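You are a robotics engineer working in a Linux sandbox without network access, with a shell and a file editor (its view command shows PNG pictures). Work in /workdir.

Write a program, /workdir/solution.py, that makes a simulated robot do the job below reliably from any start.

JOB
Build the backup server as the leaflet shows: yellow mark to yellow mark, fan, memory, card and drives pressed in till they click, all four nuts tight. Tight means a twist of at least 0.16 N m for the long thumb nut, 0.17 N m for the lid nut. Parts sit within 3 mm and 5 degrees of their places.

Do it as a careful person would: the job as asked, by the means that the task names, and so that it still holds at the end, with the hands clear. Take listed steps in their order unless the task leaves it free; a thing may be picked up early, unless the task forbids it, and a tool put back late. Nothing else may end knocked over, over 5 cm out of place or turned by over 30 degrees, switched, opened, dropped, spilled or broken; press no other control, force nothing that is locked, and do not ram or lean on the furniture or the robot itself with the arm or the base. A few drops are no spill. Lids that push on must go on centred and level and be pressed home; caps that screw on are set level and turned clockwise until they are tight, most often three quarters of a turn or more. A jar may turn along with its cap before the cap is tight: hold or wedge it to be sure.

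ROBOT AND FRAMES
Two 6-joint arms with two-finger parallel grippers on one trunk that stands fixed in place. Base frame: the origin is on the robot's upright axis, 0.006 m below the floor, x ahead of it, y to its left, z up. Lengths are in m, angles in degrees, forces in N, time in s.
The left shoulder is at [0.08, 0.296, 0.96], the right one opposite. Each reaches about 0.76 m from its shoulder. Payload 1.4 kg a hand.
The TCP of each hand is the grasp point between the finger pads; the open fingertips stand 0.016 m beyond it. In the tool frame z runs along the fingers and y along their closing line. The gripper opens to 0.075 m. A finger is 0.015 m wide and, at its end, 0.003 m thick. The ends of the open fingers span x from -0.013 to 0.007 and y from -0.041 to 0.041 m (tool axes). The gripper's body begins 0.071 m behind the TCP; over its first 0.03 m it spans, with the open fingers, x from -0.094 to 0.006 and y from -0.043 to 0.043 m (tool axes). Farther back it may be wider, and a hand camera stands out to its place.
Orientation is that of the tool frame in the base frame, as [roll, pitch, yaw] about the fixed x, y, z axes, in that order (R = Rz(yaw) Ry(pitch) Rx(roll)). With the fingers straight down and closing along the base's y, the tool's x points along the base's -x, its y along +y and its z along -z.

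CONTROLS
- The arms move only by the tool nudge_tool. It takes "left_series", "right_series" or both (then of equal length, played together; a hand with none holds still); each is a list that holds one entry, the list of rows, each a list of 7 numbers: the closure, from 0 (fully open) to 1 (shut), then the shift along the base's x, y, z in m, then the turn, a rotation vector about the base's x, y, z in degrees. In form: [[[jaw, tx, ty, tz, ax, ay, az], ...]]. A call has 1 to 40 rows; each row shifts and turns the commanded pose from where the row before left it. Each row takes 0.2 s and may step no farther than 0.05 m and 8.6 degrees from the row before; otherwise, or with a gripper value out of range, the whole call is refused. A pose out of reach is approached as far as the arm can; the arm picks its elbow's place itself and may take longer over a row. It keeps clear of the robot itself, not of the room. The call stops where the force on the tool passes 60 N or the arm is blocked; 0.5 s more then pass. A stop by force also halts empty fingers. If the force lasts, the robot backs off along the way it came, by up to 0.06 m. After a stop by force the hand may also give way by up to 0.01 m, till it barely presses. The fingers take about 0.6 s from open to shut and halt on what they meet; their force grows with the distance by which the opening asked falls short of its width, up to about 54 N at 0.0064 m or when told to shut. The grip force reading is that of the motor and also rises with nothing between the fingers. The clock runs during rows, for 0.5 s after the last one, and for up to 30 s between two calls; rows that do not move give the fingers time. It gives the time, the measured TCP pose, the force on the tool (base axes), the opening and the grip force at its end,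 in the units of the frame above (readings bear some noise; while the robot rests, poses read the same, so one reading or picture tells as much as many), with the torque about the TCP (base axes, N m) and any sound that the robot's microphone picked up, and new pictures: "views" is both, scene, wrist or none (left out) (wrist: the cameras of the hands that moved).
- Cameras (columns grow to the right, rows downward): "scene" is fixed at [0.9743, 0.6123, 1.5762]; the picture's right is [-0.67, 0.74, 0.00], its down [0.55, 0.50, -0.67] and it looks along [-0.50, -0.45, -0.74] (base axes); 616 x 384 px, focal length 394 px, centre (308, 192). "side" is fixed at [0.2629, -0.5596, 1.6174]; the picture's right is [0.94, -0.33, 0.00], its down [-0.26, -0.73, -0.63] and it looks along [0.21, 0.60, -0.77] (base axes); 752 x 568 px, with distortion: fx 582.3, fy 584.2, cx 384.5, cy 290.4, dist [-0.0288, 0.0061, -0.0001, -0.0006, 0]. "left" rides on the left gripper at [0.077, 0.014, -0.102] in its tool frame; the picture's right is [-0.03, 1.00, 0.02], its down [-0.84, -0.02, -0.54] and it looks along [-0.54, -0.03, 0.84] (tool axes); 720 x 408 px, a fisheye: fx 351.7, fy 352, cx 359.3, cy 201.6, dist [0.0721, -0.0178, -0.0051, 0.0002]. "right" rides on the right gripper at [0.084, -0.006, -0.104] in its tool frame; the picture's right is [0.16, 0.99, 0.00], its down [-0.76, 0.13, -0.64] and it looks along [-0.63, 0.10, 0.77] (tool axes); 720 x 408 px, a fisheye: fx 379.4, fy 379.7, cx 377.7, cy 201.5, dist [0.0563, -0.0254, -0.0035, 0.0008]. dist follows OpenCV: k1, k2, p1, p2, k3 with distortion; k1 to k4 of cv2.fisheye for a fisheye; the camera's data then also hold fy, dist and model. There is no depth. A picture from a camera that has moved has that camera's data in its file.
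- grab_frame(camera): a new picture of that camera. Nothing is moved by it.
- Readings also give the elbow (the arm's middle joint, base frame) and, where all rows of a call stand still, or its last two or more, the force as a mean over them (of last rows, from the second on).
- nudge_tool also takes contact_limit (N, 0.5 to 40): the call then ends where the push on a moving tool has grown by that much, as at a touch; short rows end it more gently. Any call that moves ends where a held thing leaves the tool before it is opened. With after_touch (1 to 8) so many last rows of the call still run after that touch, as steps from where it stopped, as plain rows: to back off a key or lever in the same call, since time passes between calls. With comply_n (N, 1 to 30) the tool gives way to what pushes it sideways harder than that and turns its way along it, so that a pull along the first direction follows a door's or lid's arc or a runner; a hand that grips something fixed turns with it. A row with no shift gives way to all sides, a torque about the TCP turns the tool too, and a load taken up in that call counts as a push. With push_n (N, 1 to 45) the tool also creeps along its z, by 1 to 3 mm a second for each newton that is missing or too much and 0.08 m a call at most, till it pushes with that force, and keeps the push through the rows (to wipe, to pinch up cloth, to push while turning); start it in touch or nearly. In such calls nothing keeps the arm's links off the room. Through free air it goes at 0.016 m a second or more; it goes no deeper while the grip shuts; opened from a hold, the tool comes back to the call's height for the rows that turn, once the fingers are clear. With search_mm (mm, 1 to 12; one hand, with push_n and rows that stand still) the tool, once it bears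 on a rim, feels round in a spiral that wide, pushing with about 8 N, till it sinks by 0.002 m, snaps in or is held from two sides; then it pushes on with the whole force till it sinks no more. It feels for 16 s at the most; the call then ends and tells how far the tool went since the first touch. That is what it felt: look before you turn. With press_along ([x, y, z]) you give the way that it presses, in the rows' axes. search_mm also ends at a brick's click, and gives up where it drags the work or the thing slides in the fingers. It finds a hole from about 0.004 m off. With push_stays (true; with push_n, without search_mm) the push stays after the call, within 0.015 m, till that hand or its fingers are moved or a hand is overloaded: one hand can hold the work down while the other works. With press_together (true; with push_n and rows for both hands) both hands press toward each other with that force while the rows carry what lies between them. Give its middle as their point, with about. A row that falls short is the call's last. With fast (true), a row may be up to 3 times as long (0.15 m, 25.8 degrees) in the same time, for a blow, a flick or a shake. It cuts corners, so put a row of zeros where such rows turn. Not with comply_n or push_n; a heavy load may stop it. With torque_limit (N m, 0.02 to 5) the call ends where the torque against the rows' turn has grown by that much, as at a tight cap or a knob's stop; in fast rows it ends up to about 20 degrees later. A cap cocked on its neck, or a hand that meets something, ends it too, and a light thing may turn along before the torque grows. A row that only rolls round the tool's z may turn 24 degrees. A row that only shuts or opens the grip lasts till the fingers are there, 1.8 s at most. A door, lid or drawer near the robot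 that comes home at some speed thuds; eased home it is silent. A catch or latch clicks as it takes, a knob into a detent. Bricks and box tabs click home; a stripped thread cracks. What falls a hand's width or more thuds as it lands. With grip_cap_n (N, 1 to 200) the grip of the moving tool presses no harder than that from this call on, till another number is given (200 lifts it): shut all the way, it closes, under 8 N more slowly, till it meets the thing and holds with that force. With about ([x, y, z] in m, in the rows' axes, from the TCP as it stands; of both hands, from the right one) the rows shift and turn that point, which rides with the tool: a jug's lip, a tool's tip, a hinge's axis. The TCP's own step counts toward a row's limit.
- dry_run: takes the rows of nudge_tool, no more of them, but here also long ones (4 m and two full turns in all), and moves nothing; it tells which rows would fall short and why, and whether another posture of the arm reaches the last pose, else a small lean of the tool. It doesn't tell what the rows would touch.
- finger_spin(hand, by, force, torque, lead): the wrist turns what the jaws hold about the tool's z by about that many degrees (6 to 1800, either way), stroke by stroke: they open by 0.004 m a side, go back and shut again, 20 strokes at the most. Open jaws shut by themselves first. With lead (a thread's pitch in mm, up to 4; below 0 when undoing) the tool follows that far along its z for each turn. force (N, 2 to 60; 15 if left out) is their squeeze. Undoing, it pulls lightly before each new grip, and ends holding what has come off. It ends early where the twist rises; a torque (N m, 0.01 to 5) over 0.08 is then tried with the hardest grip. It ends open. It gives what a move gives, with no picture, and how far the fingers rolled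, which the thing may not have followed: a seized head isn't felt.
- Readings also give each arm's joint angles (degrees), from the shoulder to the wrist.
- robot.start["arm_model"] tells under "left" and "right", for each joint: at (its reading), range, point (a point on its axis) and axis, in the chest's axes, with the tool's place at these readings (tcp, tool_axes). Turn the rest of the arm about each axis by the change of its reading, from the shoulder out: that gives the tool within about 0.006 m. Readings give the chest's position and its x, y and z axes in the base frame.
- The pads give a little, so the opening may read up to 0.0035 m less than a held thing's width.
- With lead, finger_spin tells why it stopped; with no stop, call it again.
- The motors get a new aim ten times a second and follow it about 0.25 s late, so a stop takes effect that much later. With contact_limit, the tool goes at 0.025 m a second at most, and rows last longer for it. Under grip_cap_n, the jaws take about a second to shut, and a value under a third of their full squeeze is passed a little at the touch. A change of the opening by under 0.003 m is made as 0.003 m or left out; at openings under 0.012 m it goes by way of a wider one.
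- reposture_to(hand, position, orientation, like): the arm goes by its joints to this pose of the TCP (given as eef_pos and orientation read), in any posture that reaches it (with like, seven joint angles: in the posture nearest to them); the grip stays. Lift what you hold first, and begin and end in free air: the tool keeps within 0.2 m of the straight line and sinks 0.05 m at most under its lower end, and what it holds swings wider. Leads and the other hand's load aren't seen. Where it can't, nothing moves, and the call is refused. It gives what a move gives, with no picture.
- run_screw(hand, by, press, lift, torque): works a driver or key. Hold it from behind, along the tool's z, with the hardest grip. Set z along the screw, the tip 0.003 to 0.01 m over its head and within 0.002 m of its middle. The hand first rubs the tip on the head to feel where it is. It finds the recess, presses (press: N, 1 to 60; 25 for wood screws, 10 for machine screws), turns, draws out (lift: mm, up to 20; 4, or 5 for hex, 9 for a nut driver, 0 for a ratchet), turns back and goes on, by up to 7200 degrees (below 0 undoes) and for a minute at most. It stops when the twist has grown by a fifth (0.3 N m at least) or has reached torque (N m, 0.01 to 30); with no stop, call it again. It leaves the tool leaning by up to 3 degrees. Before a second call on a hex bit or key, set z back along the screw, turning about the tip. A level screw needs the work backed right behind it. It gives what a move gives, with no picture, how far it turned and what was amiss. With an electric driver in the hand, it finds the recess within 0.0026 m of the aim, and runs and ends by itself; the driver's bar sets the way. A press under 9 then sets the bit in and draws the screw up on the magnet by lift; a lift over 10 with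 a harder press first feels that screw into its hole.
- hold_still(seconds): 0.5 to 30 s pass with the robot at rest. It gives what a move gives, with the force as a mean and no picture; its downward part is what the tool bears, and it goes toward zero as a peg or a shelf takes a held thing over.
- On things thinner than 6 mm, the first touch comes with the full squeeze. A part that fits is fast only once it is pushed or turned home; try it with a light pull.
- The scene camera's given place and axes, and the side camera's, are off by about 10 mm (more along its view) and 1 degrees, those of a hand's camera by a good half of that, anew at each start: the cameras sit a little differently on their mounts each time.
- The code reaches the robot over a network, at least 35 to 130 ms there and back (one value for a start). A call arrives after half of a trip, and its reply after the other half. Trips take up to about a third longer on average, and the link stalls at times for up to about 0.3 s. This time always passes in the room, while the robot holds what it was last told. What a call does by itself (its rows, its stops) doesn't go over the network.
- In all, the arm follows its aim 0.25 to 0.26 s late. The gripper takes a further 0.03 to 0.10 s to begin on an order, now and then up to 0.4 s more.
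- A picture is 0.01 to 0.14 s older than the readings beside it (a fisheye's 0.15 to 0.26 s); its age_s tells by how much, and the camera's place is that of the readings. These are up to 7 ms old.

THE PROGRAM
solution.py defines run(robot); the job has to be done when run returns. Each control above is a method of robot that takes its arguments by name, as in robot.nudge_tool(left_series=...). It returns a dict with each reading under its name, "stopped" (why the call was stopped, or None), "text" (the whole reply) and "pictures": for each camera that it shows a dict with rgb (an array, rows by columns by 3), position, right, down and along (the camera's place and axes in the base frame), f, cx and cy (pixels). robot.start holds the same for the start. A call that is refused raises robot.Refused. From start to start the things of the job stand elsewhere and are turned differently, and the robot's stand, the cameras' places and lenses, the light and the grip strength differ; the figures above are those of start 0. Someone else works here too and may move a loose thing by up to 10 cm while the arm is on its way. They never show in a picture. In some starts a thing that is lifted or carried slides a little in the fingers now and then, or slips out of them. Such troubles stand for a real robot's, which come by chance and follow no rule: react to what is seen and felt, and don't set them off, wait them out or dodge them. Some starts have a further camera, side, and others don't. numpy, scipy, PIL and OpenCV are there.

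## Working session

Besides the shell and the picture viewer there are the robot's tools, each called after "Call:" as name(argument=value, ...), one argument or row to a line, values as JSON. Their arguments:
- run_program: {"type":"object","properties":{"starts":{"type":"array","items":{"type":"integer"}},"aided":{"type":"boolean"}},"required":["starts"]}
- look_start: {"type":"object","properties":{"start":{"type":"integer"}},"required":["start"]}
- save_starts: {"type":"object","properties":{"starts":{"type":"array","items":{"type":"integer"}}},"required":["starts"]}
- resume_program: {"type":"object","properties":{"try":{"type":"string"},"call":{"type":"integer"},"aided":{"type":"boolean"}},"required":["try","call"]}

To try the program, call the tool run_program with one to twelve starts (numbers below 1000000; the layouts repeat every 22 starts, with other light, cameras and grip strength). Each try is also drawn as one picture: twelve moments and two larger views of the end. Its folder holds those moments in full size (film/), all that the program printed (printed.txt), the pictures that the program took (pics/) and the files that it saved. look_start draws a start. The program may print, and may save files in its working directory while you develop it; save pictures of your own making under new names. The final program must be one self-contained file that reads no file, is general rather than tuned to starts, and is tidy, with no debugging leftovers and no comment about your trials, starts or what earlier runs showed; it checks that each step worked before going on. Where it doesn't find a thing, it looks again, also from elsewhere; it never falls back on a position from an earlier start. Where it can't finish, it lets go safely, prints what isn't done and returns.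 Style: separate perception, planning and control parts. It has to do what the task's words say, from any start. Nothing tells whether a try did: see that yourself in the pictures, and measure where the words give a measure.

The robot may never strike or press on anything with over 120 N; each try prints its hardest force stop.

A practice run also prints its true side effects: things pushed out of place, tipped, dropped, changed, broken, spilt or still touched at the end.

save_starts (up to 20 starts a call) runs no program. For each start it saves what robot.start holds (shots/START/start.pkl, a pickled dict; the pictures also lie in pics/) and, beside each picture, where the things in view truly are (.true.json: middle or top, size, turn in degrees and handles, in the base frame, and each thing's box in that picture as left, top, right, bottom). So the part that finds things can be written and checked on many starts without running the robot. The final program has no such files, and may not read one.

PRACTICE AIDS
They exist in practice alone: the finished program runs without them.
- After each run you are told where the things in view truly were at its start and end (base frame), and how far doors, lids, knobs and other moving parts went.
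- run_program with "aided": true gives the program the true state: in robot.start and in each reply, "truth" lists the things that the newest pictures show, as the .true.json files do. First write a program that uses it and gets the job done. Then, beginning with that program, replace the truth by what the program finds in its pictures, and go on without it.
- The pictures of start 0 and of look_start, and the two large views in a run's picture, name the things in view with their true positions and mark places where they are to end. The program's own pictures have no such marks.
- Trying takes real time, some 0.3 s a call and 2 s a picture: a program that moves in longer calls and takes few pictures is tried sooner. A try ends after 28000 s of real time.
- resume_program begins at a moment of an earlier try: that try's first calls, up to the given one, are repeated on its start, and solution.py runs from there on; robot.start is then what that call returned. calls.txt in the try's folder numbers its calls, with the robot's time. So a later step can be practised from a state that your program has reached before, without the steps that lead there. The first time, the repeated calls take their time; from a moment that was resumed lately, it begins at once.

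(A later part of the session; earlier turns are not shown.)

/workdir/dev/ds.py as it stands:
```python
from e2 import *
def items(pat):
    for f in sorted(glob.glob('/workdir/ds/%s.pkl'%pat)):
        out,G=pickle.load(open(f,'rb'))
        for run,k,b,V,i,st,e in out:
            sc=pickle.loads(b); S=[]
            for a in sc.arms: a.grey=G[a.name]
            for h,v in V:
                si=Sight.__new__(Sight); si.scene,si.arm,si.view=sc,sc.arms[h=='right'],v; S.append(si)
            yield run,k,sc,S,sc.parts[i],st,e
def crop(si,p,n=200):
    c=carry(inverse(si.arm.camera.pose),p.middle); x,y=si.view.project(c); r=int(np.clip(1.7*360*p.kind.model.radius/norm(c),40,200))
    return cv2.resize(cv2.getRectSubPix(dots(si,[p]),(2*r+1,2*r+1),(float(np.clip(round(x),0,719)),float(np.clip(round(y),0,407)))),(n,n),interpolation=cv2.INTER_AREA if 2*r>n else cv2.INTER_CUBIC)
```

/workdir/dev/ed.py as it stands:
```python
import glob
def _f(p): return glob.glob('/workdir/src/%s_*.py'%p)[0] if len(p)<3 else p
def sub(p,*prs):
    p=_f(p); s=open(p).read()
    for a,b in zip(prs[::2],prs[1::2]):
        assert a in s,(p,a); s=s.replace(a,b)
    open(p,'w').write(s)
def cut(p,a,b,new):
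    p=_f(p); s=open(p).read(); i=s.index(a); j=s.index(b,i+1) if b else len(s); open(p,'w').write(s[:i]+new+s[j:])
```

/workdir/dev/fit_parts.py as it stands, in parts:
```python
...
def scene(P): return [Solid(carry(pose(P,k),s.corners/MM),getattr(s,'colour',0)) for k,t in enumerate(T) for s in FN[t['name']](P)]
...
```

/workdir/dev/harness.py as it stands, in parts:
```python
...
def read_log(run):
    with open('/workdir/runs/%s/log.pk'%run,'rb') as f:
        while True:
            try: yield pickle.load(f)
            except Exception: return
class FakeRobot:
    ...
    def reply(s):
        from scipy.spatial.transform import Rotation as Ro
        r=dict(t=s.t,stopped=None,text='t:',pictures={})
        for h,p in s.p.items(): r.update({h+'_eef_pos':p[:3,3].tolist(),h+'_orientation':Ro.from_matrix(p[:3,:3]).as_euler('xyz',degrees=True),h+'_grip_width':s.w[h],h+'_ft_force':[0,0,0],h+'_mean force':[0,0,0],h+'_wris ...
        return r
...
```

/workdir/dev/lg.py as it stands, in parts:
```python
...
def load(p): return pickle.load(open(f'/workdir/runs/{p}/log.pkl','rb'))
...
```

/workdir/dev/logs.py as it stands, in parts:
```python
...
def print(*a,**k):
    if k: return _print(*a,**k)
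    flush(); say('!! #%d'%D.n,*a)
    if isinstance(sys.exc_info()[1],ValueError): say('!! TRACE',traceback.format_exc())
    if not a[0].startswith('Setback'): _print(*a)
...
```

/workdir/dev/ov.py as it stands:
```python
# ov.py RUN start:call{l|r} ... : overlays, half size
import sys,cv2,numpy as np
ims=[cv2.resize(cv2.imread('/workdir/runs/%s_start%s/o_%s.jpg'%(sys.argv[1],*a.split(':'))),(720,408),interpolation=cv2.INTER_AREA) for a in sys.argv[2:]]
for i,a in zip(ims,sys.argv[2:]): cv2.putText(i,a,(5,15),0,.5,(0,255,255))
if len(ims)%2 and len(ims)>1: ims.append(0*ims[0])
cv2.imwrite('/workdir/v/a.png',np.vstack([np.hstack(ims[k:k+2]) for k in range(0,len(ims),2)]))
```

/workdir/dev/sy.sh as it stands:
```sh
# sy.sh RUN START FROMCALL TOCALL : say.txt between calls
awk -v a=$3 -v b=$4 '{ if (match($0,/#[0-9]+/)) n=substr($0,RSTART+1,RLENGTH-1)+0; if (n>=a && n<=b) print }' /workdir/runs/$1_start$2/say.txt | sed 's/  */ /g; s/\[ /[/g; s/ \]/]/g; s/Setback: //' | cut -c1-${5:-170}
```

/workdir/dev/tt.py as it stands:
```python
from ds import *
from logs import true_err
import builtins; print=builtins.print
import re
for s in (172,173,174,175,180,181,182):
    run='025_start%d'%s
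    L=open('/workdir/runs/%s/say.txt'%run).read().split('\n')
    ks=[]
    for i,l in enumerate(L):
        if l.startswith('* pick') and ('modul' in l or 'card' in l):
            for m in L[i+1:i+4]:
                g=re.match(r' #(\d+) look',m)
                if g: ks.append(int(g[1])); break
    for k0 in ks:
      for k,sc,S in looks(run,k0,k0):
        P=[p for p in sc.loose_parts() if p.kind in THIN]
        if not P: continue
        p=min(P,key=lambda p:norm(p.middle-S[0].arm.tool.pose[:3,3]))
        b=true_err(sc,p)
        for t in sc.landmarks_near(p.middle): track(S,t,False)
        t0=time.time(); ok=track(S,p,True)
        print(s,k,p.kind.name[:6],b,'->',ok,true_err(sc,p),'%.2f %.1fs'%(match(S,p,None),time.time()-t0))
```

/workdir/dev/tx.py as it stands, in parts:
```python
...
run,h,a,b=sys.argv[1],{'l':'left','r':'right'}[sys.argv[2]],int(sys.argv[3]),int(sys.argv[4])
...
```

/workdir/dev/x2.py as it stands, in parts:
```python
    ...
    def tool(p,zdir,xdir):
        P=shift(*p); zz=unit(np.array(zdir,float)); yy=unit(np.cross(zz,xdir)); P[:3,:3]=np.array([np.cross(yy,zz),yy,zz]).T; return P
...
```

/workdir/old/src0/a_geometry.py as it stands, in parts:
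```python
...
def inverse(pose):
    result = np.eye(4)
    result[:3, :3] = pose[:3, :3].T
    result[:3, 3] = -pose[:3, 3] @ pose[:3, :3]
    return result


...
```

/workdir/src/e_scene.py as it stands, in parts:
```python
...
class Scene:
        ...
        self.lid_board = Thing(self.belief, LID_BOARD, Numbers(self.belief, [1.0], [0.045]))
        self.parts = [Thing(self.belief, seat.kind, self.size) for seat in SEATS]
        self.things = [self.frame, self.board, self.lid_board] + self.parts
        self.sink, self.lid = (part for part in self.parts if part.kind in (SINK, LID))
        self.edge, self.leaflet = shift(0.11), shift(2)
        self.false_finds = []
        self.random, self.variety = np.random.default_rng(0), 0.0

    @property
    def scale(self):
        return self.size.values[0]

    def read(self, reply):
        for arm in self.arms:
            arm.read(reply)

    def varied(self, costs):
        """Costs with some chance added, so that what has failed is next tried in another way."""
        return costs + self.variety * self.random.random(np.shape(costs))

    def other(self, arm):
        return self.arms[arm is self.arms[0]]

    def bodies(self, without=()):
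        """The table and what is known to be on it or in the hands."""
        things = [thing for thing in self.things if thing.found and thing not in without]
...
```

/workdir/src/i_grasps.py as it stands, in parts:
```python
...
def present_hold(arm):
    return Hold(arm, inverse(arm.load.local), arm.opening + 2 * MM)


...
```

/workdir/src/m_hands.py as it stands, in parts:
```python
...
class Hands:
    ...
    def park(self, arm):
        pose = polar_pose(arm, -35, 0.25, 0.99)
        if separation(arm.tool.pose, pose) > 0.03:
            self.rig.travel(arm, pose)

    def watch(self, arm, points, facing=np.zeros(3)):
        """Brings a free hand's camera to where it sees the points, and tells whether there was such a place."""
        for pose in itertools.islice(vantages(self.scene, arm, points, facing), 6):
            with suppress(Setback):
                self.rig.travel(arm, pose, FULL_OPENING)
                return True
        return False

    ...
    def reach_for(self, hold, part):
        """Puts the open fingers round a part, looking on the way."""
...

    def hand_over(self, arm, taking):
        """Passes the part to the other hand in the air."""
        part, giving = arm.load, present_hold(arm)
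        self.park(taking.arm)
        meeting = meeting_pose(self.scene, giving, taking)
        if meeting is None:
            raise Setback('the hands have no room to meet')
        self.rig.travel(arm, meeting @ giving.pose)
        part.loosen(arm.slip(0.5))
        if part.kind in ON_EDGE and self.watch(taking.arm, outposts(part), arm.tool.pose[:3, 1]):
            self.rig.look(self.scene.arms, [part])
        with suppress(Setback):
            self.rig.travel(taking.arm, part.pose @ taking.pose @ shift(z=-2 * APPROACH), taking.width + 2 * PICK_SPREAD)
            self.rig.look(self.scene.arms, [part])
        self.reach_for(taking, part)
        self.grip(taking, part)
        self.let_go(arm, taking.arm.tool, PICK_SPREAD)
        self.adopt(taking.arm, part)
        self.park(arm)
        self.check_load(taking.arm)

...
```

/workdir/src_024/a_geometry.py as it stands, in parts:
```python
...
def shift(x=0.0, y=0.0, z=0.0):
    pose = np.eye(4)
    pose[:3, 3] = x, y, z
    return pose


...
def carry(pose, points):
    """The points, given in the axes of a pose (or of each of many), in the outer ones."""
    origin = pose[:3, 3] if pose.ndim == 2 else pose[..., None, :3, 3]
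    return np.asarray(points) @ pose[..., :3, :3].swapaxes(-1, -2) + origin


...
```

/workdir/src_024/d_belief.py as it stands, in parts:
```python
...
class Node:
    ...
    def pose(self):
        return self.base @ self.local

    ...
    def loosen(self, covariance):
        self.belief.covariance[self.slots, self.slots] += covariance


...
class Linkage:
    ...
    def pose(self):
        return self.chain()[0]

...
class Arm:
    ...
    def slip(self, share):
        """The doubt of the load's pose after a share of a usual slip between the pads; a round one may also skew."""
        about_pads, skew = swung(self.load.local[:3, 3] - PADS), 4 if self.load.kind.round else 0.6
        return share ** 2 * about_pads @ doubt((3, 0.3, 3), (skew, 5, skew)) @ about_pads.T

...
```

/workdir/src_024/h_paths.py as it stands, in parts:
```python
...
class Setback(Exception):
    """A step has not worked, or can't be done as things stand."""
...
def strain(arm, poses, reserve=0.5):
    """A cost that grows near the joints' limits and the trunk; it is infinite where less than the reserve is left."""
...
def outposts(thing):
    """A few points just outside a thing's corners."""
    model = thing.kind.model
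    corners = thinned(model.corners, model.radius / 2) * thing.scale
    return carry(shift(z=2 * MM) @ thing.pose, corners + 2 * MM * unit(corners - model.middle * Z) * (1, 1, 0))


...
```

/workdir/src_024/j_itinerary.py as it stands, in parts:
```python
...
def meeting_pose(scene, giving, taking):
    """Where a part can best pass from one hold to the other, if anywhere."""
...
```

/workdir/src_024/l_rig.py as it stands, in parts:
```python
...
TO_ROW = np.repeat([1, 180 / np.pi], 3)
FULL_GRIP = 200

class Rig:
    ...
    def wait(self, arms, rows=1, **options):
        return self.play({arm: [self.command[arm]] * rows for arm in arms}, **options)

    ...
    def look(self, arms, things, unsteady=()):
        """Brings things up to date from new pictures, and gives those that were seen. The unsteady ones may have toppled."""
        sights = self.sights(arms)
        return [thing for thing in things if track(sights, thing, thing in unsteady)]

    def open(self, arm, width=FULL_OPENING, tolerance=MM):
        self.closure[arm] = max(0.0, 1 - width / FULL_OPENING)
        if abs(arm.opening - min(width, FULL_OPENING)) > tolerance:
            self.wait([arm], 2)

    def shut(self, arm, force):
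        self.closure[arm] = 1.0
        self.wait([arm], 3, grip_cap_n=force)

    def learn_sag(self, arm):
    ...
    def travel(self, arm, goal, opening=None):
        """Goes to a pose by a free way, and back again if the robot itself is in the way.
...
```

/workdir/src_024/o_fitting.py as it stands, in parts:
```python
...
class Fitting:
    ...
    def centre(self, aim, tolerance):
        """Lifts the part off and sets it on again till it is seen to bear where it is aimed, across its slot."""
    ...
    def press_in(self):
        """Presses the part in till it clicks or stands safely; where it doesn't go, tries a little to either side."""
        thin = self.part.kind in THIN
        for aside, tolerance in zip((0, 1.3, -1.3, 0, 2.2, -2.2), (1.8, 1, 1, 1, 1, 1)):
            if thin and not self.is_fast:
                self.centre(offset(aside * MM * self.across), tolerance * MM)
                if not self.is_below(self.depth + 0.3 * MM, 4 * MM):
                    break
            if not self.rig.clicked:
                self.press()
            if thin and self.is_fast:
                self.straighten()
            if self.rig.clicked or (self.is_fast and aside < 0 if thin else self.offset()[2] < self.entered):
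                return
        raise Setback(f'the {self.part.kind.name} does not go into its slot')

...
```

```bash
cd /workdir/dev && sh sy.sh 025 175 788 1190 150 | grep -v "look\|vantage\|checkpoint" | awk 'NR<=70 || /!!|^\*/' | head -110
```

```text
 was [3.2 2.6 37.3] est [5.4 1.5 42.1 -0.4 -0.5 -0.] true [4.4 1.9 41.1 0. 1.]
 was [-0. -2.3 17.] est [2.4 -3. 17.4 -0.7 -3.3 0.4] true [0.9 -3. 17.4 0. 3.]
 was [0. 0.3 20.4] est [-0. -0.5 21.4 -0.1 0. -0.1] true [-0.2 -0.2 21.2 0. 0.]
 was [-0. -0.5 21.4] est [-0. -0.5 21.6 -0.1 -0.1 -0.1] true [-0.2 -0.2 21.2 0. 0.]
 was [0.4 -0.1 12.1] est [0.8 -0.3 12.5 -0.2 0.1 0.2] true [0.7 -0.2 12.6 0. 0.]
 strokes 15 z 6.3 3.0 1.9 0.5 -0.3 -2.1 -3.7 -4.0 -4.7 -5.5 -6.7 -6.6 -7.8 -8.5 -8.7
 was [-2.2 0.5 -8.7] est [-0.4 0.2 6.5 -0. 3.1 -0.2] true [0.7 0.8 6.9 0. 3.]
 press -12.0 [-0.7 -0.4 -2.7 -0. 0.2 -0.1] [3.8 0.5 10.8]
 press -22.0 [-4.4 -1.1 -7.1 -0.2 1.3 0.1] [-4.2 -3.7 23.2]
 press -32.0 [-6.8 -5. -15.7 -0.8 2.2 -0.2] [-3.8 -1.1 31.2]
 #821 nudge_tool stopped in row 8 (right hand): the arm was blocked (hand on something outside); the commanded pose is now the measured one | 
 pressed #822 False 
 was [-1.6 0.1 3.9] est [0.2 0.2 8.6 0.2 2.7 -0.2] true [0.7 -0.2 8.8 0. 3.]
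 strokes 1 z 4.6
 was [5.3 -1.8 4.6] est [6. -3. 7.1 -0.8 -1.1 -0.2] true [5.6 -2.8 7.9 0. 2.]
 strokes 1 z 2.9
 was [0.6 1.2 2.9] est [2. 0.6 5.9 -0.4 -0.9 0.1] true [0.7 0.8 6.9 0. 1.]
 press -12.0 [-0.1 -1.1 -3.1 -0.4 -0. -0.1] [-4.4 -2.1 12.4]
 press -22.0 [-3.2 -3. -7. -1. 0.7 -0.2] [-0.6 -0.8 21.4]
 press -32.0 [-6.2 -4.9 -15.2 -1.5 1.6 -0.2] [0.8 0.5 29.3]
 #847 nudge_tool stopped in row 8 (right hand): the arm was blocked (hand on something outside); the commanded pose is now the measured one | 
 pressed #848 False 
 was [-0.3 -1.2 4.6] est [0.5 -0.6 9.7 -0.6 -2.5 0.9] true [-0.2 -0.2 9.8 1. 3.]
 strokes 1 z 6.1
 was [4.6 -3.6 6.1] est [4.3 -4.8 8.1 -0.4 -1.4 -0.3] true [3.8 -4.8 7.9 -1. 2.]
 strokes 1 z 5.9
 was [-0.9 0.9 5.9] est [-0. 0.3 8.5 -0.3 0.4 0.3] true [-0.2 -0.2 8.8 0. 0.]
 strokes 1 z 7.3
 was [-0.4 0.4 7.3] est [0.5 0.3 8.3 -1. -0.2 -0.6] true [-0.2 -0.2 8.8 -1. 1.]
 strokes 1 z 5.0
 was [0.5 -2.9 5.] est [1.3 -2.2 7.3 2.1 -1. -0.4] true [-0.1 -3.1 8.8 0. 1.]
 press -12.0 [0.1 -0.9 -2.2 -0.4 0.1 -0.3] [2.6 0.5 12.6]
 press -22.0 [-3.9 -2.7 -6.6 -1.1 1.3 -0.4] [-1.8 -1.9 21.7]
 press -32.0 [-7.3 -4.9 -14.7 -1.8 2.4 -0.6] [-1.6 -1.6 31.6]
 #888 nudge_tool stopped in row 8 (right hand): the arm was blocked (hand on something outside); the commanded pose is now the measured one | 
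 pressed #889 False 
 was [2.2 -4.4 4.7] est [3.8 -4.3 7.2 1.5 -0.1 -0.2] true [3.8 -4.8 7.9 0. 0.]
 strokes 1 z 6.1
 was [1.5 -0.3 6.1] est [1.3 -1.7 8.2 0.1 -0.7 0.2] true [0.8 -1.1 8.8 0. 1.]
 strokes 1 z 5.8
 was [-0. 0.1 5.8] est [-0.1 -0.3 9.6 -0.8 -0.1 0.5] true [-0.2 -0.2 8.8 0. 1.]
 press -12.0 [-0.8 -0.8 -1.9 -0.4 -0.1 0.] [2.7 0.3 13.2]
 press -22.0 [-3.8 -2.8 -6.1 -0.9 0.7 0.1] [-2.7 -1.8 21.8]
 press -32.0 [-7.3 -5.1 -14.6 -1.7 2. 0.] [-4.4 -2.6 30.2]
 #914 nudge_tool stopped in row 8 (right hand): the arm was blocked (hand on something outside); the commanded pose is now the measured one | 
 pressed #915 False 
 was [-0.2 -1.6 7.] est [2.9 -0.6 8.2 -2.2 -0.6 -0.3] true [2.6 -0.1 8.8 0. 1.]
 strokes 1 z 5.4
 was [3.7 -1.8 5.4] est [2.4 -2.4 7.9 -1.3 -1.8 0.2] true [0.8 -2.1 9.8 0. 2.]
 strokes 1 z 5.6
 was [3.5 0.4 5.6] est [3.6 -0.4 8.9 -0.9 -1.9 -0.2] true [2.6 -0.1 9.8 0. 2.]
 strokes 1 z 5.7
 was [1.7 5. 5.7] est [2.6 5.2 8.5 0.5 -1.3 -0.4] true [1.4 4.6 8.8 -1. 1.]
 strokes 1 z 7.9
 was [-1.1 -0.3 7.9] est [-1.1 -0.6 9.3 -0.3 -0.4 0.8] true [-0.2 -1.2 9.8 1. 1.]
 press -12.0 [-1. -1.7 -2.4 -0.6 -0.1 0.1] [-3. -2.4 9.8]
 press -22.0 [-3.1 -3. -5.2 -1.1 0.6 0.] [-2.1 -2.2 20.2]
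 press -32.0 [-7.1 -5.9 -14.2 -1.8 1.8 -0.2] [4. 1.9 28.8]
 #958 nudge_tool stopped in row 8 (right hand): the arm was blocked (hand on something outside); the commanded pose is now the measured one | 
 pressed #959 False 
 was [-0.4 -3.1 7.8] est [2.1 -2.2 9.4 -1.1 -1.4 0.4] true [0.8 -2.1 9.8 1. 1.]
 strokes 1 z 7.6
 was [2.3 -6.5 7.6] est [1.7 -7.7 9.7 -0.8 -0.3 0.6] true [1.1 -7.8 10.7 1. 0.]
 strokes 1 z 7.9
 was [-0.5 -0.1 7.9] est [-0.4 -0.4 9.9 0.2 -0.1 -0.3] true [-0.2 -0.2 10.7 0. 1.]
 strokes 1 z 7.1
 was [1.6 -4.7 7.1] est [2.3 -4.7 8.4 -0.6 -0.9 -0.1] true [1.9 -4.9 8.8 0. 1.]
 strokes 1 z 7.2
 was [-1.3 -0.3 7.2] est [-1.2 -0.7 9.8 0.3 -0.1 -0.1] true [-1.1 -1.2 10.7 0. 1.]
 press -12.0 [-1.3 -1.4 -2.8 -0.2 0.1 -0.2] [-5.6 -2. 11.9]
!! #1003 the memory module does not go into its slot.
* hand over #1007 l(lean 70 off 17 wedge 0)
* hand over #1028 r(lean 80 off 47 wedge 0)
* hand over #1052 l(lean 10 off 23 wedge 0)
* => modul est 0.1 0.1 0.8 true [-0.3 0.7 1.2 0. 1.] click True lean -0.6
* STEP 6 memory module
* pick #1112 modul r(lean 40 off 6 wedge 0) slant 39
!! #1126 the fingers do not get round the memory module.
* pick #1129 modul r(lean 30 off 5 wedge 0) slant 41
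* hand over #1146 l(lean 120 off 48 wedge 0)
!! #1151 the left arm cannot reach that far.
* survey #1172 scale 1.044 board:(16, 0, 0) modul:(18, 82, 153)
* hand over #1172 l(lean 150 off 52 wedge 0)
!! #1176 the left arm cannot reach that far.
* hand over #1178 l(lean 130 off 49 wedge 0)
!! #1183 the left arm cannot reach that far.
* STEP 7 network card
* pick #1188 card r(lean 20 off 36 wedge 0) slant 20
```

```bash
cd /workdir/runs && for s in 172 173 174 175 180 181 182; do echo -n "$s: "; grep -h "^ *width" 025_start$s/say.txt | awk '{printf "%s:%s ", $2, $3}'; echo; done; cd ../dev; cat tx.py; python - <<'EOF'
from harness import *
import builtins; print=builtins.print
for k,(nm,kw,r) in enumerate(read_log('025_start175')):
    if 778<=k<=800: print(k,{a:b for a,b in kw.items() if 'series' not in a},[ (a[0],len(b[0]),b[0][0][0]) for a,b in kw.items() if 'series' in a],r['right_grip_width'],r['right_gripper_force'],round(r['t'],1))
    if k>800: break
EOF
```

```text
172: 47.2/48.0:52.3 19.9/21.1:53.2 19.5/21.1:52.9 35.5/36.0:10.1 53.0/53.8:50.9 9.0/10.1:52.2 16.0/17.3:50.1 16.0/17.3:52.8 16.0/17.3:49.4 16.0/17.3:49.1 46.8/48.0:53.2 5.5/6.2:52.9 12.5/13.4:53.2 9.0/9.1:5.5 8.6/9.1:21.5 13.3/12.5:52.0 19.9/21.1:51.1 19.5/21.1:53.0 
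173: 21.7/22.9:55.1 21.5/22.9:54.5 38.7/39.0:10.3 57.8/58.2:53.2 17.5/18.7:55.0 17.7/18.7:55.5 51.1/52.0:55.1 6.0/6.8:55.5 6.1/6.8:39.7 11.7/12.5:51.9 9.1/9.9:55.1 9.1/9.9:55.4 14.3/13.5:54.9 21.7/22.9:55.2 21.7/22.9:53.1 
174: 39.5/39.8:8.0 59.2/59.4:57.9 17.9/19.1:59.0 17.9/19.1:59.0 17.6/19.1:53.4 17.8/19.1:59.7 17.6/19.1:59.5 17.6/19.1:55.8 52.2/53.0:59.1 52.1/53.0:57.9 6.3/6.9:49.5 34.2/35.0:58.5 6.3/6.9:59.1 11.9/12.7:59.0 9.2/10.1:58.9 9.1/10.1:59.5 14.3/13.8:58.8 21.9/23.3:58.6 22.0/23.3:59.8 
175: 58.5/58.2:52.6 21.6/22.9:52.8 39.0/39.0:14.1 58.5/58.2:51.7 9.9/10.9:48.4 17.4/18.7:51.7 17.7/18.7:51.0 17.7/18.7:52.6 51.7/52.0:53.1 6.8/6.8:8.4 6.2/6.8:52.7 6.2/6.8:52.4 6.2/6.8:52.6 6.0/6.8:51.6 13.8/14.6:47.4 11.7/12.5:52.7 13.8/14.6:52.8 11.7/12.5:53.2 9.6/9.9:52.2 9.6/9.9:52.8 14.6/13.5:53.5 21.6/22.9:50.6 21.8/22.9:53.0 
180: 20.7/22.0:57.4 20.4/22.0:58.1 37.0/37.5:10.7 55.9/56.0:57.7 17.0/18.0:57.5 15.9/18.0:57.5 16.6/18.0:57.9 9.2/10.5:58.3 16.6/18.0:57.7 49.2/50.0:57.2 5.6/6.5:58.3 5.9/6.5:58.3 5.6/6.5:58.0 32.2/33.0:54.1 5.6/6.5:58.5 11.1/12.0:56.9 13.3/14.0:58.5 11.1/12.0:58.1 8.9/9.5:26.1 8.5/9.5:57.7 13.7/13.0:58.1 20.7/22.0:58.1 20.4/22.0:56.8 
181: 37.6/38.2:9.2 57.8/57.1:48.5 17.1/18.4:50.1 17.1/18.4:50.2 17.1/18.4:49.9 17.1/18.4:49.9 49.8/51.0:46.8 5.7/6.6:50.5 6.1/6.6:32.9 40.7/43.9:48.5 11.4/12.2:50.2 9.1/9.7:49.9 8.7/9.7:49.9 14.1/13.3:49.8 20.9/22.4:50.5 21.3/22.4:49.7 
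182: 36.0/36.0:10.1 54.5/54.9:56.2 16.2/17.6:56.0 16.5/17.6:56.1 16.5/17.6:50.4 16.5/17.6:56.4 49.6/49.0:55.9 5.5/6.4:56.3 6.4/6.2:6.6 5.5/6.2:55.7 5.5/6.2:56.1 40.3/41.3:56.0 11.0/11.5:55.6 8.4/9.1:37.2 8.7/9.1:20.1 13.3/12.5:56.0 20.0/21.1:56.2 20.3/21.1:56.2 
# tx.py RUN_start arm from to : joint angles and reply heads
import sys,pickle,numpy as np
run,h,a,b=sys.argv[1],{'l':'left','r':'right'}[sys.argv[2]],int(sys.argv[3]),int(sys.argv[4])
with open('/workdir/runs/%s/log.pk'%run,'rb') as f:
    for n in range(b+1):
        name,kw,r=pickle.load(f)
        if n>=a and h+'_series' in kw and 'views' not in kw:
            s=np.array(kw[h+'_series'][0]); print(n,len(s),(s[:,1:].sum(0)*[1e3,1e3,1e3,1,1,1]).round().astype(int),r[h+'_joint angles'],r['text'][:int(sys.argv[5]) if sys.argv[5:] else 0].split('\n')[0])Traceback (most recent call last):
  File "<stdin>", line 1, in <module>
  File "/workdir/dev/harness.py", line 2, in <module>
    PART_KINDS=tuple(s.kind for s in SEATS)
                                     ^^^^^
NameError: name 'SEATS' is not defined
```

```bash
cd /workdir/dev; cat > gf.py <<'EOF'
import sys,pickle
for s in sys.argv[2:]:
  with open('/workdir/runs/%s_start%s/log.pk'%(sys.argv[1],s),'rb') as f:
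    left=0;n=-1;prev=None
    while True:
        try: name,kw,r=pickle.load(f)
        except EOFError: break
        n+=1
        hs=[h for h in('left','right') if h+'_series' in kw]
        if kw.get('grip_cap_n')==6 and r[hs[0]+'_grip_width']<.013: left=6; h=hs[0]; print('\n',s,n,end=' '); t0=prev
        if left: left-=1; print('%.1fs:%.1f/%.0f'%(r['t']-t0,1e3*r[h+'_grip_width'],r[h+'_gripper_force']),end=' ')
        prev=r['t']
EOF
python gf.py 025 172 175 180 181 182
```

```text
 172 236 2.4s:9.4/6 3.6s:9.0/52 5.3s:9.0/52 6.1s:9.0/52 12.6s:9.0/52 17.7s:9.0/52 
 172 934 2.6s:6.2/6 3.8s:5.5/53 5.6s:5.5/53 6.4s:5.5/53 11.6s:5.5/53 16.1s:5.5/53 
 172 1082 2.2s:9.0/5 3.3s:9.0/6 5.1s:9.0/6 5.9s:9.0/6 9.9s:9.0/6 15.1s:9.0/6 
 172 1127 2.4s:8.6/21 3.6s:8.6/22 5.6s:8.6/22 6.3s:8.6/22 11.2s:8.6/21 16.4s:8.6/22 
 175 262 2.6s:10.4/26 3.8s:9.9/48 5.7s:9.9/48 6.5s:9.9/48 9.3s:9.9/48 10.1s:9.9/48 
 175 782 2.2s:6.8/9 3.5s:6.8/8 5.3s:6.8/9 6.1s:6.8/9 11.8s:6.8/9 16.0s:6.8/9 
 175 1143 2.4s:8.3/4 3.6s:6.0/52 5.8s:6.0/49 6.6s:6.0/50 18.0s:6.0/49 24.6s:6.0/50 
 175 1327 2.4s:9.9/18 3.7s:9.6/52 5.5s:9.6/52 7.7s:9.6/53 8.9s:9.9/6 10.1s:9.6/53 
 175 1377 2.2s:9.9/4 3.4s:9.6/53 5.5s:9.6/52 6.3s:9.6/52 11.2s:9.6/53 15.9s:9.6/53 
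 180 454 2.7s:9.6/31 3.9s:9.2/58 5.7s:9.2/58 6.5s:9.2/58 12.2s:9.2/58 13.0s:9.2/58 
 180 750 2.2s:6.3/10 3.4s:5.6/58 5.2s:5.6/58 6.0s:5.6/58 19.5s:5.6/59 25.4s:5.6/58 
 180 949 2.4s:11.8/5 3.6s:11.1/57 5.6s:11.1/57 6.4s:11.1/57 13.5s:11.1/57 19.4s:11.1/57 
 180 1072 2.4s:8.9/25 3.6s:8.9/26 5.4s:8.9/26 6.1s:8.9/25 10.8s:8.9/26 15.2s:8.9/25 
 180 1116 2.4s:8.9/22 3.6s:8.5/58 5.5s:8.5/58 6.3s:8.5/58 21.3s:8.5/58 26.0s:8.5/58 
 181 652 2.4s:6.5/7 3.6s:5.7/50 5.6s:5.7/50 6.4s:5.7/50 7.8s:5.7/50 12.8s:5.7/50 
 181 739 2.2s:6.1/33 3.4s:6.1/33 5.4s:6.1/33 6.2s:6.1/33 10.5s:6.1/33 15.2s:6.1/33 
 181 875 2.9s:9.5/5 4.1s:9.1/50 5.8s:9.1/50 6.6s:9.1/50 11.3s:9.1/50 16.6s:9.1/50 
 181 920 2.9s:9.5/6 4.1s:8.7/50 5.9s:8.7/50 6.7s:8.7/50 10.6s:8.7/50 14.9s:8.7/50 
 182 685 2.6s:6.1/9 3.8s:5.5/56 5.7s:5.5/56 6.5s:5.5/56 11.9s:5.5/56 16.8s:5.5/56 
 182 726 2.2s:6.4/7 3.3s:6.4/7 5.1s:6.4/6 5.8s:6.4/6 10.9s:6.4/7 14.7s:6.4/6 
 182 1001 2.7s:8.4/37 3.9s:8.4/37 5.6s:8.4/36 6.4s:8.4/37 9.5s:8.4/37 14.4s:8.4/37 
 182 1039 2.4s:8.7/20 3.5s:8.7/20 5.3s:8.7/20 6.0s:8.7/21 11.1s:8.7/21 15.7s:8.7/21 
```

```bash
cd /workdir/dev; sh sy.sh 025 175 1112 1184 170 | grep -v checkpoint; ls ../runs/025_start175/ | grep -E "o_11[1-8]" | tr '\n' ' '
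```

```text
 #1112 look l:frame 0.77/181 d1.3 r:frame 0.75/199 d0.4 r:sink 0.91/101 d0.4 l:sink 0.64/125 d1.1 l:modul 0.98/126 d0.3 r:modul 0.95/153 d0.4
* => modul est 0.1 0.1 0.8 true [-0.3 0.7 1.2 0. 1.] click True lean -0.6
* STEP 6 memory module
* pick #1112 modul r(lean 40 off 6 wedge 0) slant 39
 #1115 look r:board 1.00/120 d3.8 r:modul 0.55/168 d5.1
 #1119 look r:modul 0.79/135 d10.4
!! #1126 the fingers do not get round the memory module.
* pick #1129 modul r(lean 30 off 5 wedge 0) slant 41
 #1131 look r:board 1.00/91 d2.5 r:modul 0.71/170 d4.8
 #1137 look r:modul 0.93/111 d12.6
 miss [-2.2 1.7 5. 0.4 0.5 0.3]
 width 6.0/6.8 51.6
 lift 0 24
 #1146 look r:modul 0.80/84 d7.6
 in hand [-7.8 -2.7 3.7 -1. 0.4 -1.]
* hand over #1146 l(lean 120 off 48 wedge 0)
 vantage True el 22 d 0.25 apart 60 cpu 0.1
 #1149 look l:modul 0.68/260 d17.2
 #1151 look l:modul 0.85/115 d7.6
!! #1151 the left arm cannot reach that far.
 #1153 look r:modul 0.70/62 d5.7
* survey #1172 scale 1.044 board:(16, 0, 0) modul:(18, 82, 153)
* hand over #1172 l(lean 150 off 52 wedge 0)
 vantage True el 66 d 0.20 apart 94 cpu 0.1
 #1176 look r:modul 0.91/92 d5.4 l:modul 0.79/354 d5.4
!! #1176 the left arm cannot reach that far.
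 #1177 look r:modul 0.90/94 d0.5
* hand over #1178 l(lean 130 off 49 wedge 0)
 vantage True el 34 d 0.29 apart 92 cpu 0.1
 #1181 look l:modul 0.66/383 d1.0 r:modul 0.74/87 d0.1
 #1183 look l:modul 0.94/101 d4.2 r:modul 0.63/155 d3.2
!! #1183 the left arm cannot reach that far.
o_1112l.jpg o_1112r.jpg o_1115r.jpg o_1119r.jpg o_1131r.jpg o_1137r.jpg o_1146r.jpg o_1149l.jpg o_1149r.jpg o_114r.jpg o_1151l.jpg o_1151r.jpg o_1153r.jpg o_1176l.jpg o_1176r.jpg o_1177r.jpg o_117l.jpg o_117r.jpg o_1181l.jpg o_1181r.jpg o_1183l.jpg o_1183r.jpg o_1185r.jpg 
```

```bash
cd /workdir/dev; python ov.py 025 175:1115r 175:1137r 175:1146r 175:1149l 175:1176l 175:1183l; sed -i 's/^from logs import true_err//; s/^from ds import \*/from ds import *\nimport re\nexec(re.search(r"def true_err.*?(?=@wrap)",open("logs.py").read(),re.S)[0])/' tt.py; python tt.py 2>&1 | tail -40
```

```text
(no output)
```

View /workdir/v/a.png

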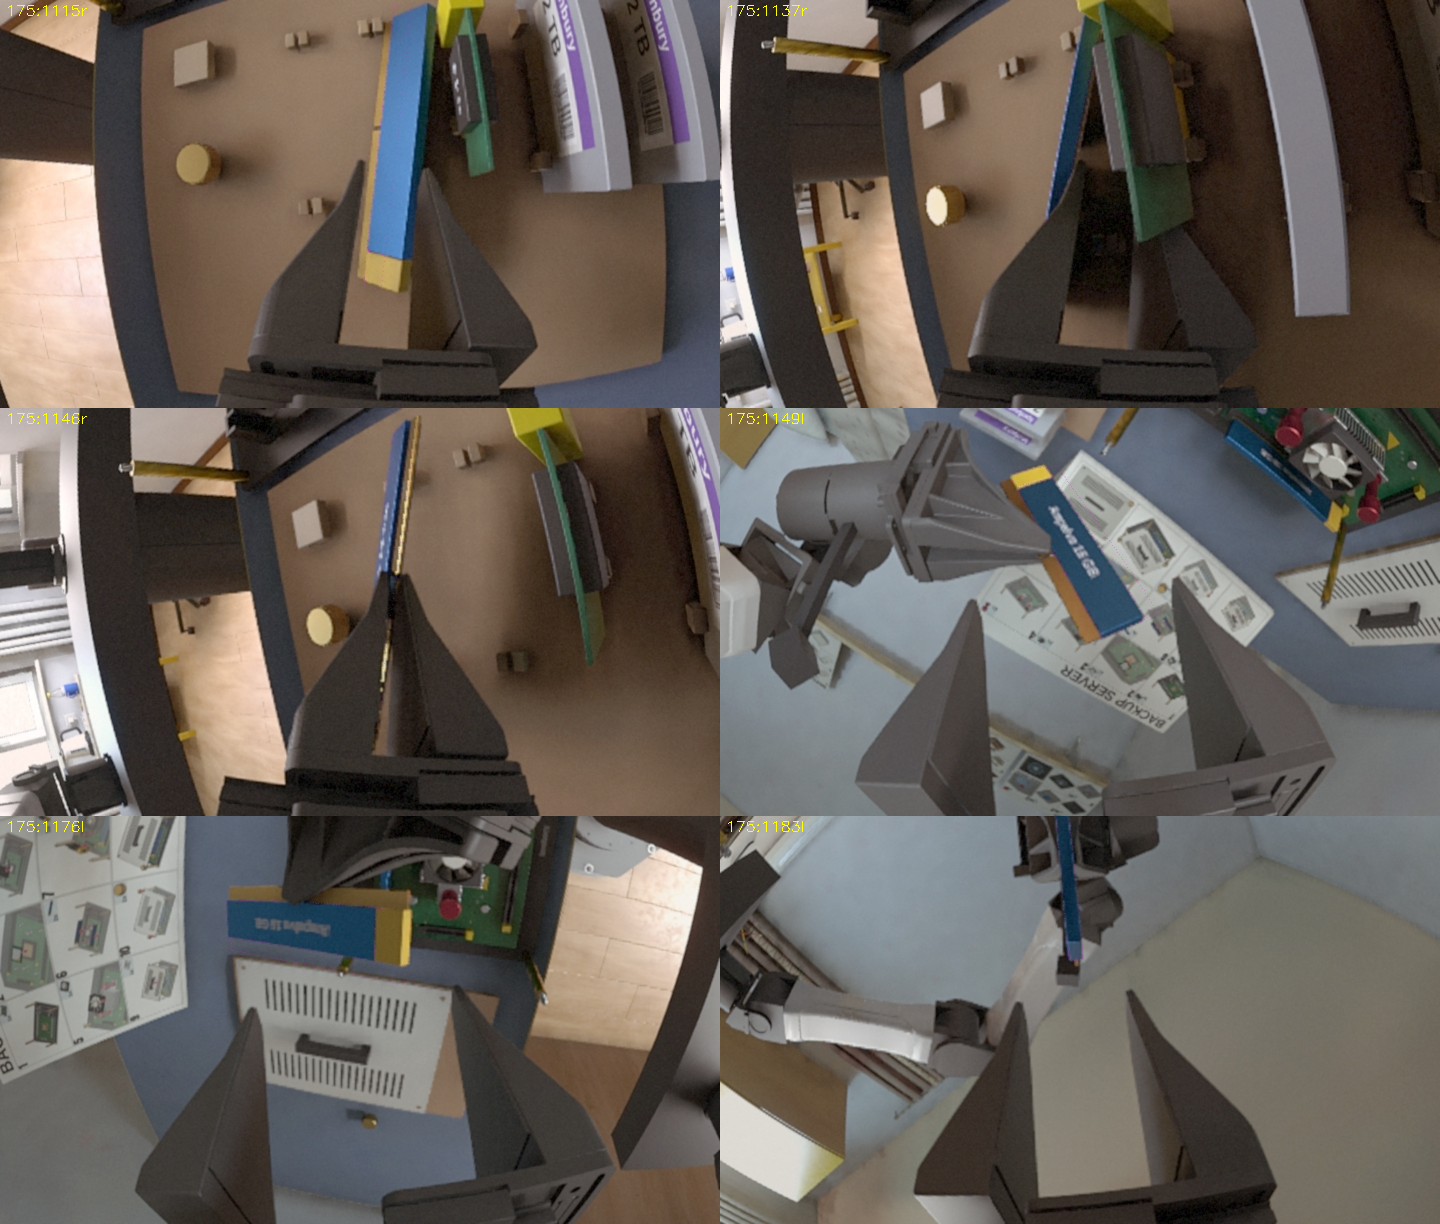

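```bash
cd /workdir; sed -n 1,150p src/h_paths.py; grep -n "def read" -A16 src/d_belief.py | tail -22
```

```text
# =============================================================================
# Planning: room for the hands, and ways between poses
# =============================================================================

class Setback(Exception):
    """A step has not worked, or can't be done as things stand."""


class Lost(Setback):
    """The server is not where it was believed to be."""

    def __init__(self):
        super().__init__('the server frame has to be found anew')


NEAR = 0.025
TRUNK_CORNER = np.array([125, 240, 1050])
TRUNK = box(*TRUNK_CORNER, ROOM)
LEFT_WALL = box((-200, 900), (680, 800), (0, 1500), ROOM)
OFF_LIMITS = Body(Model([TRUNK, LEFT_WALL], spacing=500), np.eye(4), 1.0)


@lru_cache(maxsize=None)
def hand_spheres(arm, opening, swelling=0.04):
    """Spheres (x, y, z, radius) that fill the hand at an opening in mm, swollen away from the fingertips."""
    edges = hand_model(arm.side, opening).points / MM
    tips = edges[:, 2] > -8
    rows = [(*point, 0) for point in np.vstack([thinned(edges[tips], 5), thinned(edges[~tips], 12)])]
    filling = ((-5, 3, -5, 3), (-6, 5, -20, 5), (-22, 3, -20, 3), (-5, 9, -36, 8), (-22, 6, -36, 5),
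               (-37, 7, -38, 6), (-4, 13, -54, 11), (-20, 13, -56, 9), (-3, 12, -71, 12), (-42, 12, -56, 10),
               (-38, 4, -21, 4), (-52, 7, -38, 7), (-64, 9, -50, 9), (-77, 12, -63, 11))
    rows += [(x, a * (y + opening / 2), z, radius) for (x, y, z, radius), a in pairs(filling, SIDES)]
    rows += [(x, y, -82, 12) for x, y in pairs(np.linspace(-85, -2, 6), np.linspace(-34, 34, 5))]
    rows += [(-44, 0, z, radius) for z, radius in ((-120, 48), (-165, 42), (-200, 42))]
    lens = carry(arm.camera.local, [(a * 0.012, 0, -0.014) for a in SIDES]) / MM
    rows += [(*point, 22) for point in lens] + [(x, 0, -120, 20) for x in (20, 50)]
    rows = np.array(rows) * MM
    rows[:, 3] += swelling * np.minimum(FINGER_REACH - rows[:, 2], 0.1)
    return rows


def placed(spheres, poses):
    """The spheres carried to each of the poses."""
    result = np.empty((len(poses),) + spheres.shape, np.float32)
    result[..., :3], result[..., 3] = carry(poses, spheres[:, :3]), spheres[:, 3]
    return result


def skin_spheres(thing, pose=np.eye(4)):
    return np.pad(carry(pose, thing.kind.model.skin * thing.scale), ((0, 0), (0, 1)))


def arm_spheres(arm, angles, opening, loaded=True):
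    """Spheres that fill the forearm and the hand with its load, for each row of angles."""
    poses, joints = arm.linkage.truly(angles)
    elbow, wrist, flange = joints[2:5, 0]
    links = np.stack([*np.linspace(elbow, wrist, 6), (wrist + flange) / 2, flange - 0.07 * joints[4, 1]], 1)
    spheres = [hand_spheres(arm, round(opening / MM))] + ([skin_spheres(arm.load, arm.load.local)] if arm.load and loaded else [])
    return np.hstack([placed(np.vstack(spheres), poses), np.insert(links, 3, [0.045] * 6 + [0.058, 0.042], axis=2)])


def taken_by(arm):
    return arm_spheres(arm, arm.linkage.angles[None], arm.opening)[0]


def gaps(spheres, bodies):
    """For each row of spheres its least gap to the bodies, up to NEAR."""
    flat = spheres.reshape(-1, 4)
    result = np.full(len(flat), NEAR)
    bottoms = flat[:, 2] - flat[:, 3]
    for model, pose, scale in bodies:
        corners = carry(pose, model.corners * scale)
        low, high = corners.min(0) - NEAR, corners.max(0) + NEAR
        near = np.flatnonzero(bottoms < high[2])
        x, y, _, radii = flat[near].T
        near = near[(x + radii > low[0]) & (x - radii < high[0]) & (y + radii > low[1]) & (y - radii < high[1])]
        if len(near):
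            radii = flat[near, 3]
            apart = model.distance(carry(inverse(pose), flat[near, :3]) / scale, (NEAR + radii.max()) / scale)
            result[near] = np.minimum(result[near], apart * scale - radii)
    return result.reshape(spheres.shape[:2]).min(1)


def sphere_gaps(rows, others):
    """For each row of spheres its least gap to those of the other arm, up to NEAR; thick parts count as thicker."""
    def close_to(spheres, group):
        low, high = (group[:, :3] - group[:, 3:]).min(0), (group[:, :3] + group[:, 3:]).max(0)
        return spheres[(np.maximum(low - spheres[:, :3], spheres[:, :3] - high) < spheres[:, 3:] + NEAR).all(1)]

    result, others = np.full(len(rows), NEAR), others * (1, 1, 1, 1.35)
    for index, row in enumerate(rows * (1, 1, 1, 1.35)):
        mine, theirs = close_to(row, others)[:, None], close_to(others, row)
        result[index] = (norm(mine[..., :3] - theirs[:, :3]) - mine[..., 3] - theirs[:, 3]).min(initial=NEAR)
    return result


def hand_gaps(arm, poses, openings, bodies, swelling=0.04):
    """The least gap between the hand and the bodies at each pose, with its opening."""
    openings = np.broadcast_to(np.round(np.minimum(openings, FULL_OPENING) / MM).astype(int), len(poses))
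    result = np.zeros(len(poses))
    for opening in np.unique(openings):
        chosen = np.flatnonzero(openings == opening)
        for batch in np.array_split(chosen, 1 + len(chosen) // 400):
            result[batch] = gaps(placed(hand_spheres(arm, opening, swelling), poses[batch]), bodies)
    return result


def trunk_gap(arm, angles):
    """The gap between the trunk and the forearm, from its middle on."""
    swing, shoulder, elbow = np.moveaxis(np.radians(angles[..., :3]), -1, 0)
    lengths = FOREARM * np.reshape((0.4, 0.7, 1), (3,) + (1,) * swing.ndim)
    out = 0.02 + UPPER_ARM * np.sin(shoulder) + lengths * np.sin(shoulder + elbow)
    up = UPPER_ARM * np.cos(shoulder) + lengths * np.cos(shoulder + elbow)
    points = arm.linkage.root + np.stack([out * np.cos(swing), out * np.sin(swing), up], -1)
    return norm(np.maximum(abs(points) - TRUNK_CORNER * MM, 0)).min(0) - 0.052


def strain(arm, poses, reserve=0.5):
    """A cost that grows near the joints' limits and the trunk; it is infinite where less than the reserve is left."""
    angles = arm.linkage.angles_for(poses)
    slack = np.minimum(angles - JOINT_LOW, JOINT_HIGH - angles) / (2, 3, 3, 2, 3, 3)
    stretch = 1 - np.cos(np.radians(np.maximum(angles[..., 2], 0) / 2)) / np.cos(np.radians(JOINT_LOW[2] / 2))
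    slack[..., 2] = np.minimum(slack[..., 2], stretch * (UPPER_ARM + FOREARM) / (5 * MM))
    slack[..., 0] = np.minimum(slack[..., 0], trunk_gap(arm, angles) / (5 * MM))
    return np.where(slack.min(-1) >= reserve, 4 * np.exp(-0.55 * np.maximum(slack, 0)).sum(-1), np.inf)


def outward(arm, point):
    """The level direction from the arm's root to a point."""
    return unit((point - arm.linkage.root) * (1, 1, 0))


def polar_pose(arm, inward, radius, height, tilt=0, lean=0, roll=0):
    """A tool pose by its bearing and distance from the arm's root, mirrored for the left arm."""
    mirror = -arm.side
    place = shift(*arm.linkage.root[:2], height) @ turn(Z, mirror * inward) @ shift(radius)
    return place @ turn(Y, -tilt) @ turn(X, mirror * lean) @ turn(Z, mirror * roll) @ turn(Y, 180)


def raised(arm, pose, height, reserve=1.0):
    """The pose that much higher, tilted or drawn in as little as the arm needs to get there."""
    away = outward(arm, pose[:3, 3])
    choices = sorted(pairs((0, 6, -6, 12, -12, 20, -20, 35), (0, 0.015, 0.04, 0.09)), key=lambda c: abs(c[0]) + 400 * c[1])
    for tilt, pull in choices:
        result = shift(*Z * height - away * pull) @ turned_about(pose, pose[:3, 3], np.cross(away, Z), tilt)
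        if np.isfinite(strain(arm, result, reserve)):
            return result
    return pose
219-        self.linkage = Linkage(belief, self.side)
220-        self.tool = Node(belief, self.linkage, np.eye(4), doubt(0, 0))
221-        picture, camera = start['pictures'][name], np.eye(4)
222-        u, _, v = np.linalg.svd(np.array([picture['right'], picture['down'], picture['along']]).T)
--
229:    def read(self, reply):
230-        """Takes new readings. The farther the arm has gone, the less is left known of its play."""
231-        reading = read_pose(reply, self.name)
232-        step = step_between(self.reading, reading)
233-        self.reading, self.opening = reading, reply[self.name + '_grip_width']
234-        self.force, self.torque = np.array(reply[self.name + '_ft_force']), np.array(reply[self.name + '_wrist_torque'])
235-        self.linkage.read(self.linkage.backward(reading))
236-        travel = norm(step[:3]) + 0.15 * norm(step[3:])
237-        kept = np.exp(-travel / 0.06)
238-        twists = step_axes(self.linkage.pose).T @ self.linkage.twists(reading[:3, 3]) * self.PLAY
239-        fresh = (1 - kept ** 2) * (twists @ twists.T + doubt(0.4, 0)) + min(1, travel / MM) * doubt(0.25, 0.1)
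240-        self.belief.restate(self.tool.slots, kept * np.eye(len(self.belief))[self.tool.slots], fresh)
241-        self.tool.local = stepped(np.eye(4), kept * step_between(np.eye(4), self.tool.local))
242-
243-    def slip(self, share):
244-        """The doubt of the load's pose after a share of a usual slip between the pads; a round one may also skew."""
245-        about_pads, skew = swung(self.load.local[:3, 3] - PADS), 4 if self.load.kind.round else 0.6
```

```bash
cd /workdir/dev && cat > /tmp/e.py <<'EOF'
from ed import *
cut('m','    def hand_over(self','        self.reach_for(taking, part)','''    def offer(self, arm, taking, meeting):
        """Looks at the load with both cameras, and brings it back to the meeting pose if the other hand could hardly reach it."""
        part = arm.load
        self.rig.look(self.scene.arms, [part])
        if not np.isfinite(strain(taking.arm, part.pose @ taking.pose @ [shift(), shift(z=-APPROACH)], 1)).all():
            self.rig.travel(arm, meeting @ inverse(part.local))

    def hand_over(self, arm, taking):
        """Passes the part to the other hand in the air."""
        part, giving = arm.load, present_hold(arm)
        self.park(taking.arm)
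        meeting = meeting_pose(self.scene, giving, taking)
        if meeting is None:
            raise Setback('the hands have no room to meet')
        self.rig.travel(arm, meeting @ giving.pose)
        part.loosen(arm.slip(0.5))
        if part.kind in ON_EDGE and self.watch(taking.arm, outposts(part), arm.tool.pose[:3, 1]):
            self.offer(arm, taking, meeting)
        with suppress(Setback):
            self.rig.travel(taking.arm, part.pose @ taking.pose @ shift(z=-2 * APPROACH), taking.width + 2 * PICK_SPREAD)
            self.offer(arm, taking, meeting)
''')
sub('d','''        self.reading, self.opening = reading, reply[self.name + '_grip_width']
''','''        self.reading, self.opening, self.squeeze = reading, reply[self.name + '_grip_width'], reply[self.name + '_gripper_force']
''')
sub('l','''        self.closure[arm] = 1.0
        self.wait([arm], 3, grip_cap_n=force)
''','''        """Shuts the fingers with a force. A light grip on something thin may not grow hard unless it is first opened a little."""
        was_shut, self.closure[arm] = self.closure[arm] == 1, 1.0
        self.wait([arm], 3, grip_cap_n=force)
        if was_shut and force == FULL_GRIP and arm.squeeze < HARD_SQUEEZE:
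            self.open(arm, arm.opening + 3.2 * MM)
            self.shut(arm, force)
''','FULL_GRIP = 200','FULL_GRIP, HARD_SQUEEZE = 200, 42')
sub('o','''    @property
    def depth(self):
        """The height at which the part can first touch, or the fingertips if they reach below it."""
        return self.seat.depth * MM * self.scene.scale - min(0, carry(inverse(self.part.local), BLADE_CORNERS)[:, 2].min() + MM)
''','''    @property
    def free_length(self):
        """How far the part stands out below the fingertips."""
        return carry(inverse(self.part.local), BLADE_CORNERS)[:, 2].min()

    @property
    def depth(self):
        """The height at which the part can first touch, or the fingertips if they reach below it."""
        return self.seat.depth * MM * self.scene.scale - min(0, self.free_length + MM)
''','''            if thin and not self.is_fast:
                self.centre(''','''            if thin and not self.is_fast:
                if aside and self.free_length < self.depth - WEDGED - MM:
                    break
                self.centre(''')
EOF
PYTHONPATH=. python /tmp/e.py; cat tt.py | head -8; sed -n 1,12p ../runs/025_start175/say.txt | cut -c1-100; grep -n "pick" ../runs/025_start175/say.txt | head -3 | cat -A | cut -c1-100;  grep -n "look" ../runs/025_start175/say.txt | head -2 | cut -c1-50
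```

```text
from ds import *
import re
exec(re.search(r"def true_err.*?(?=@wrap)",open("logs.py").read(),re.S)[0])

import builtins; print=builtins.print
import re
for s in (172,173,174,175,180,181,182):
    run='025_start%d'%s
* survey #16 scale 1.047 board:(15, 0, 0)
== checkpoint survey call 16 t 41.3 cpu 32
  step bring_frame 
* pick #16 sink r(lean 0 off 0 wedge 0) slant 0
  #19 look r:frame 0.83/229 d3.6 r:sink 0.93/216 d2.4
  #25 look r:sink 0.92/208 d1.7
  miss [ 0.6  0.4  0.9  0.3 -0.2 -0. ]
  width 58.5/58.2 52.6
  lift 0 28
  #33 look r:sink 0.90/201 d1.0
  in hand [-0.5  0.3  1.3  0.1  0.3  0.2]
  #35 look r:board 1.00/74 d2.5 MISS frame
4:* pick #16 sink r(lean 0 off 0 wedge 0) slant 0$
16:* pick #45 nut r(lean 20 off 2 wedge 0) slant 21$
34:* pick #100 proce r(lean 20 off 1 wedge 0) slant 19$
5:  #19 look r:frame 0.83/229 d3.6 r:sink 0.93/216
6:  #25 look r:sink 0.92/208 d1.7
```

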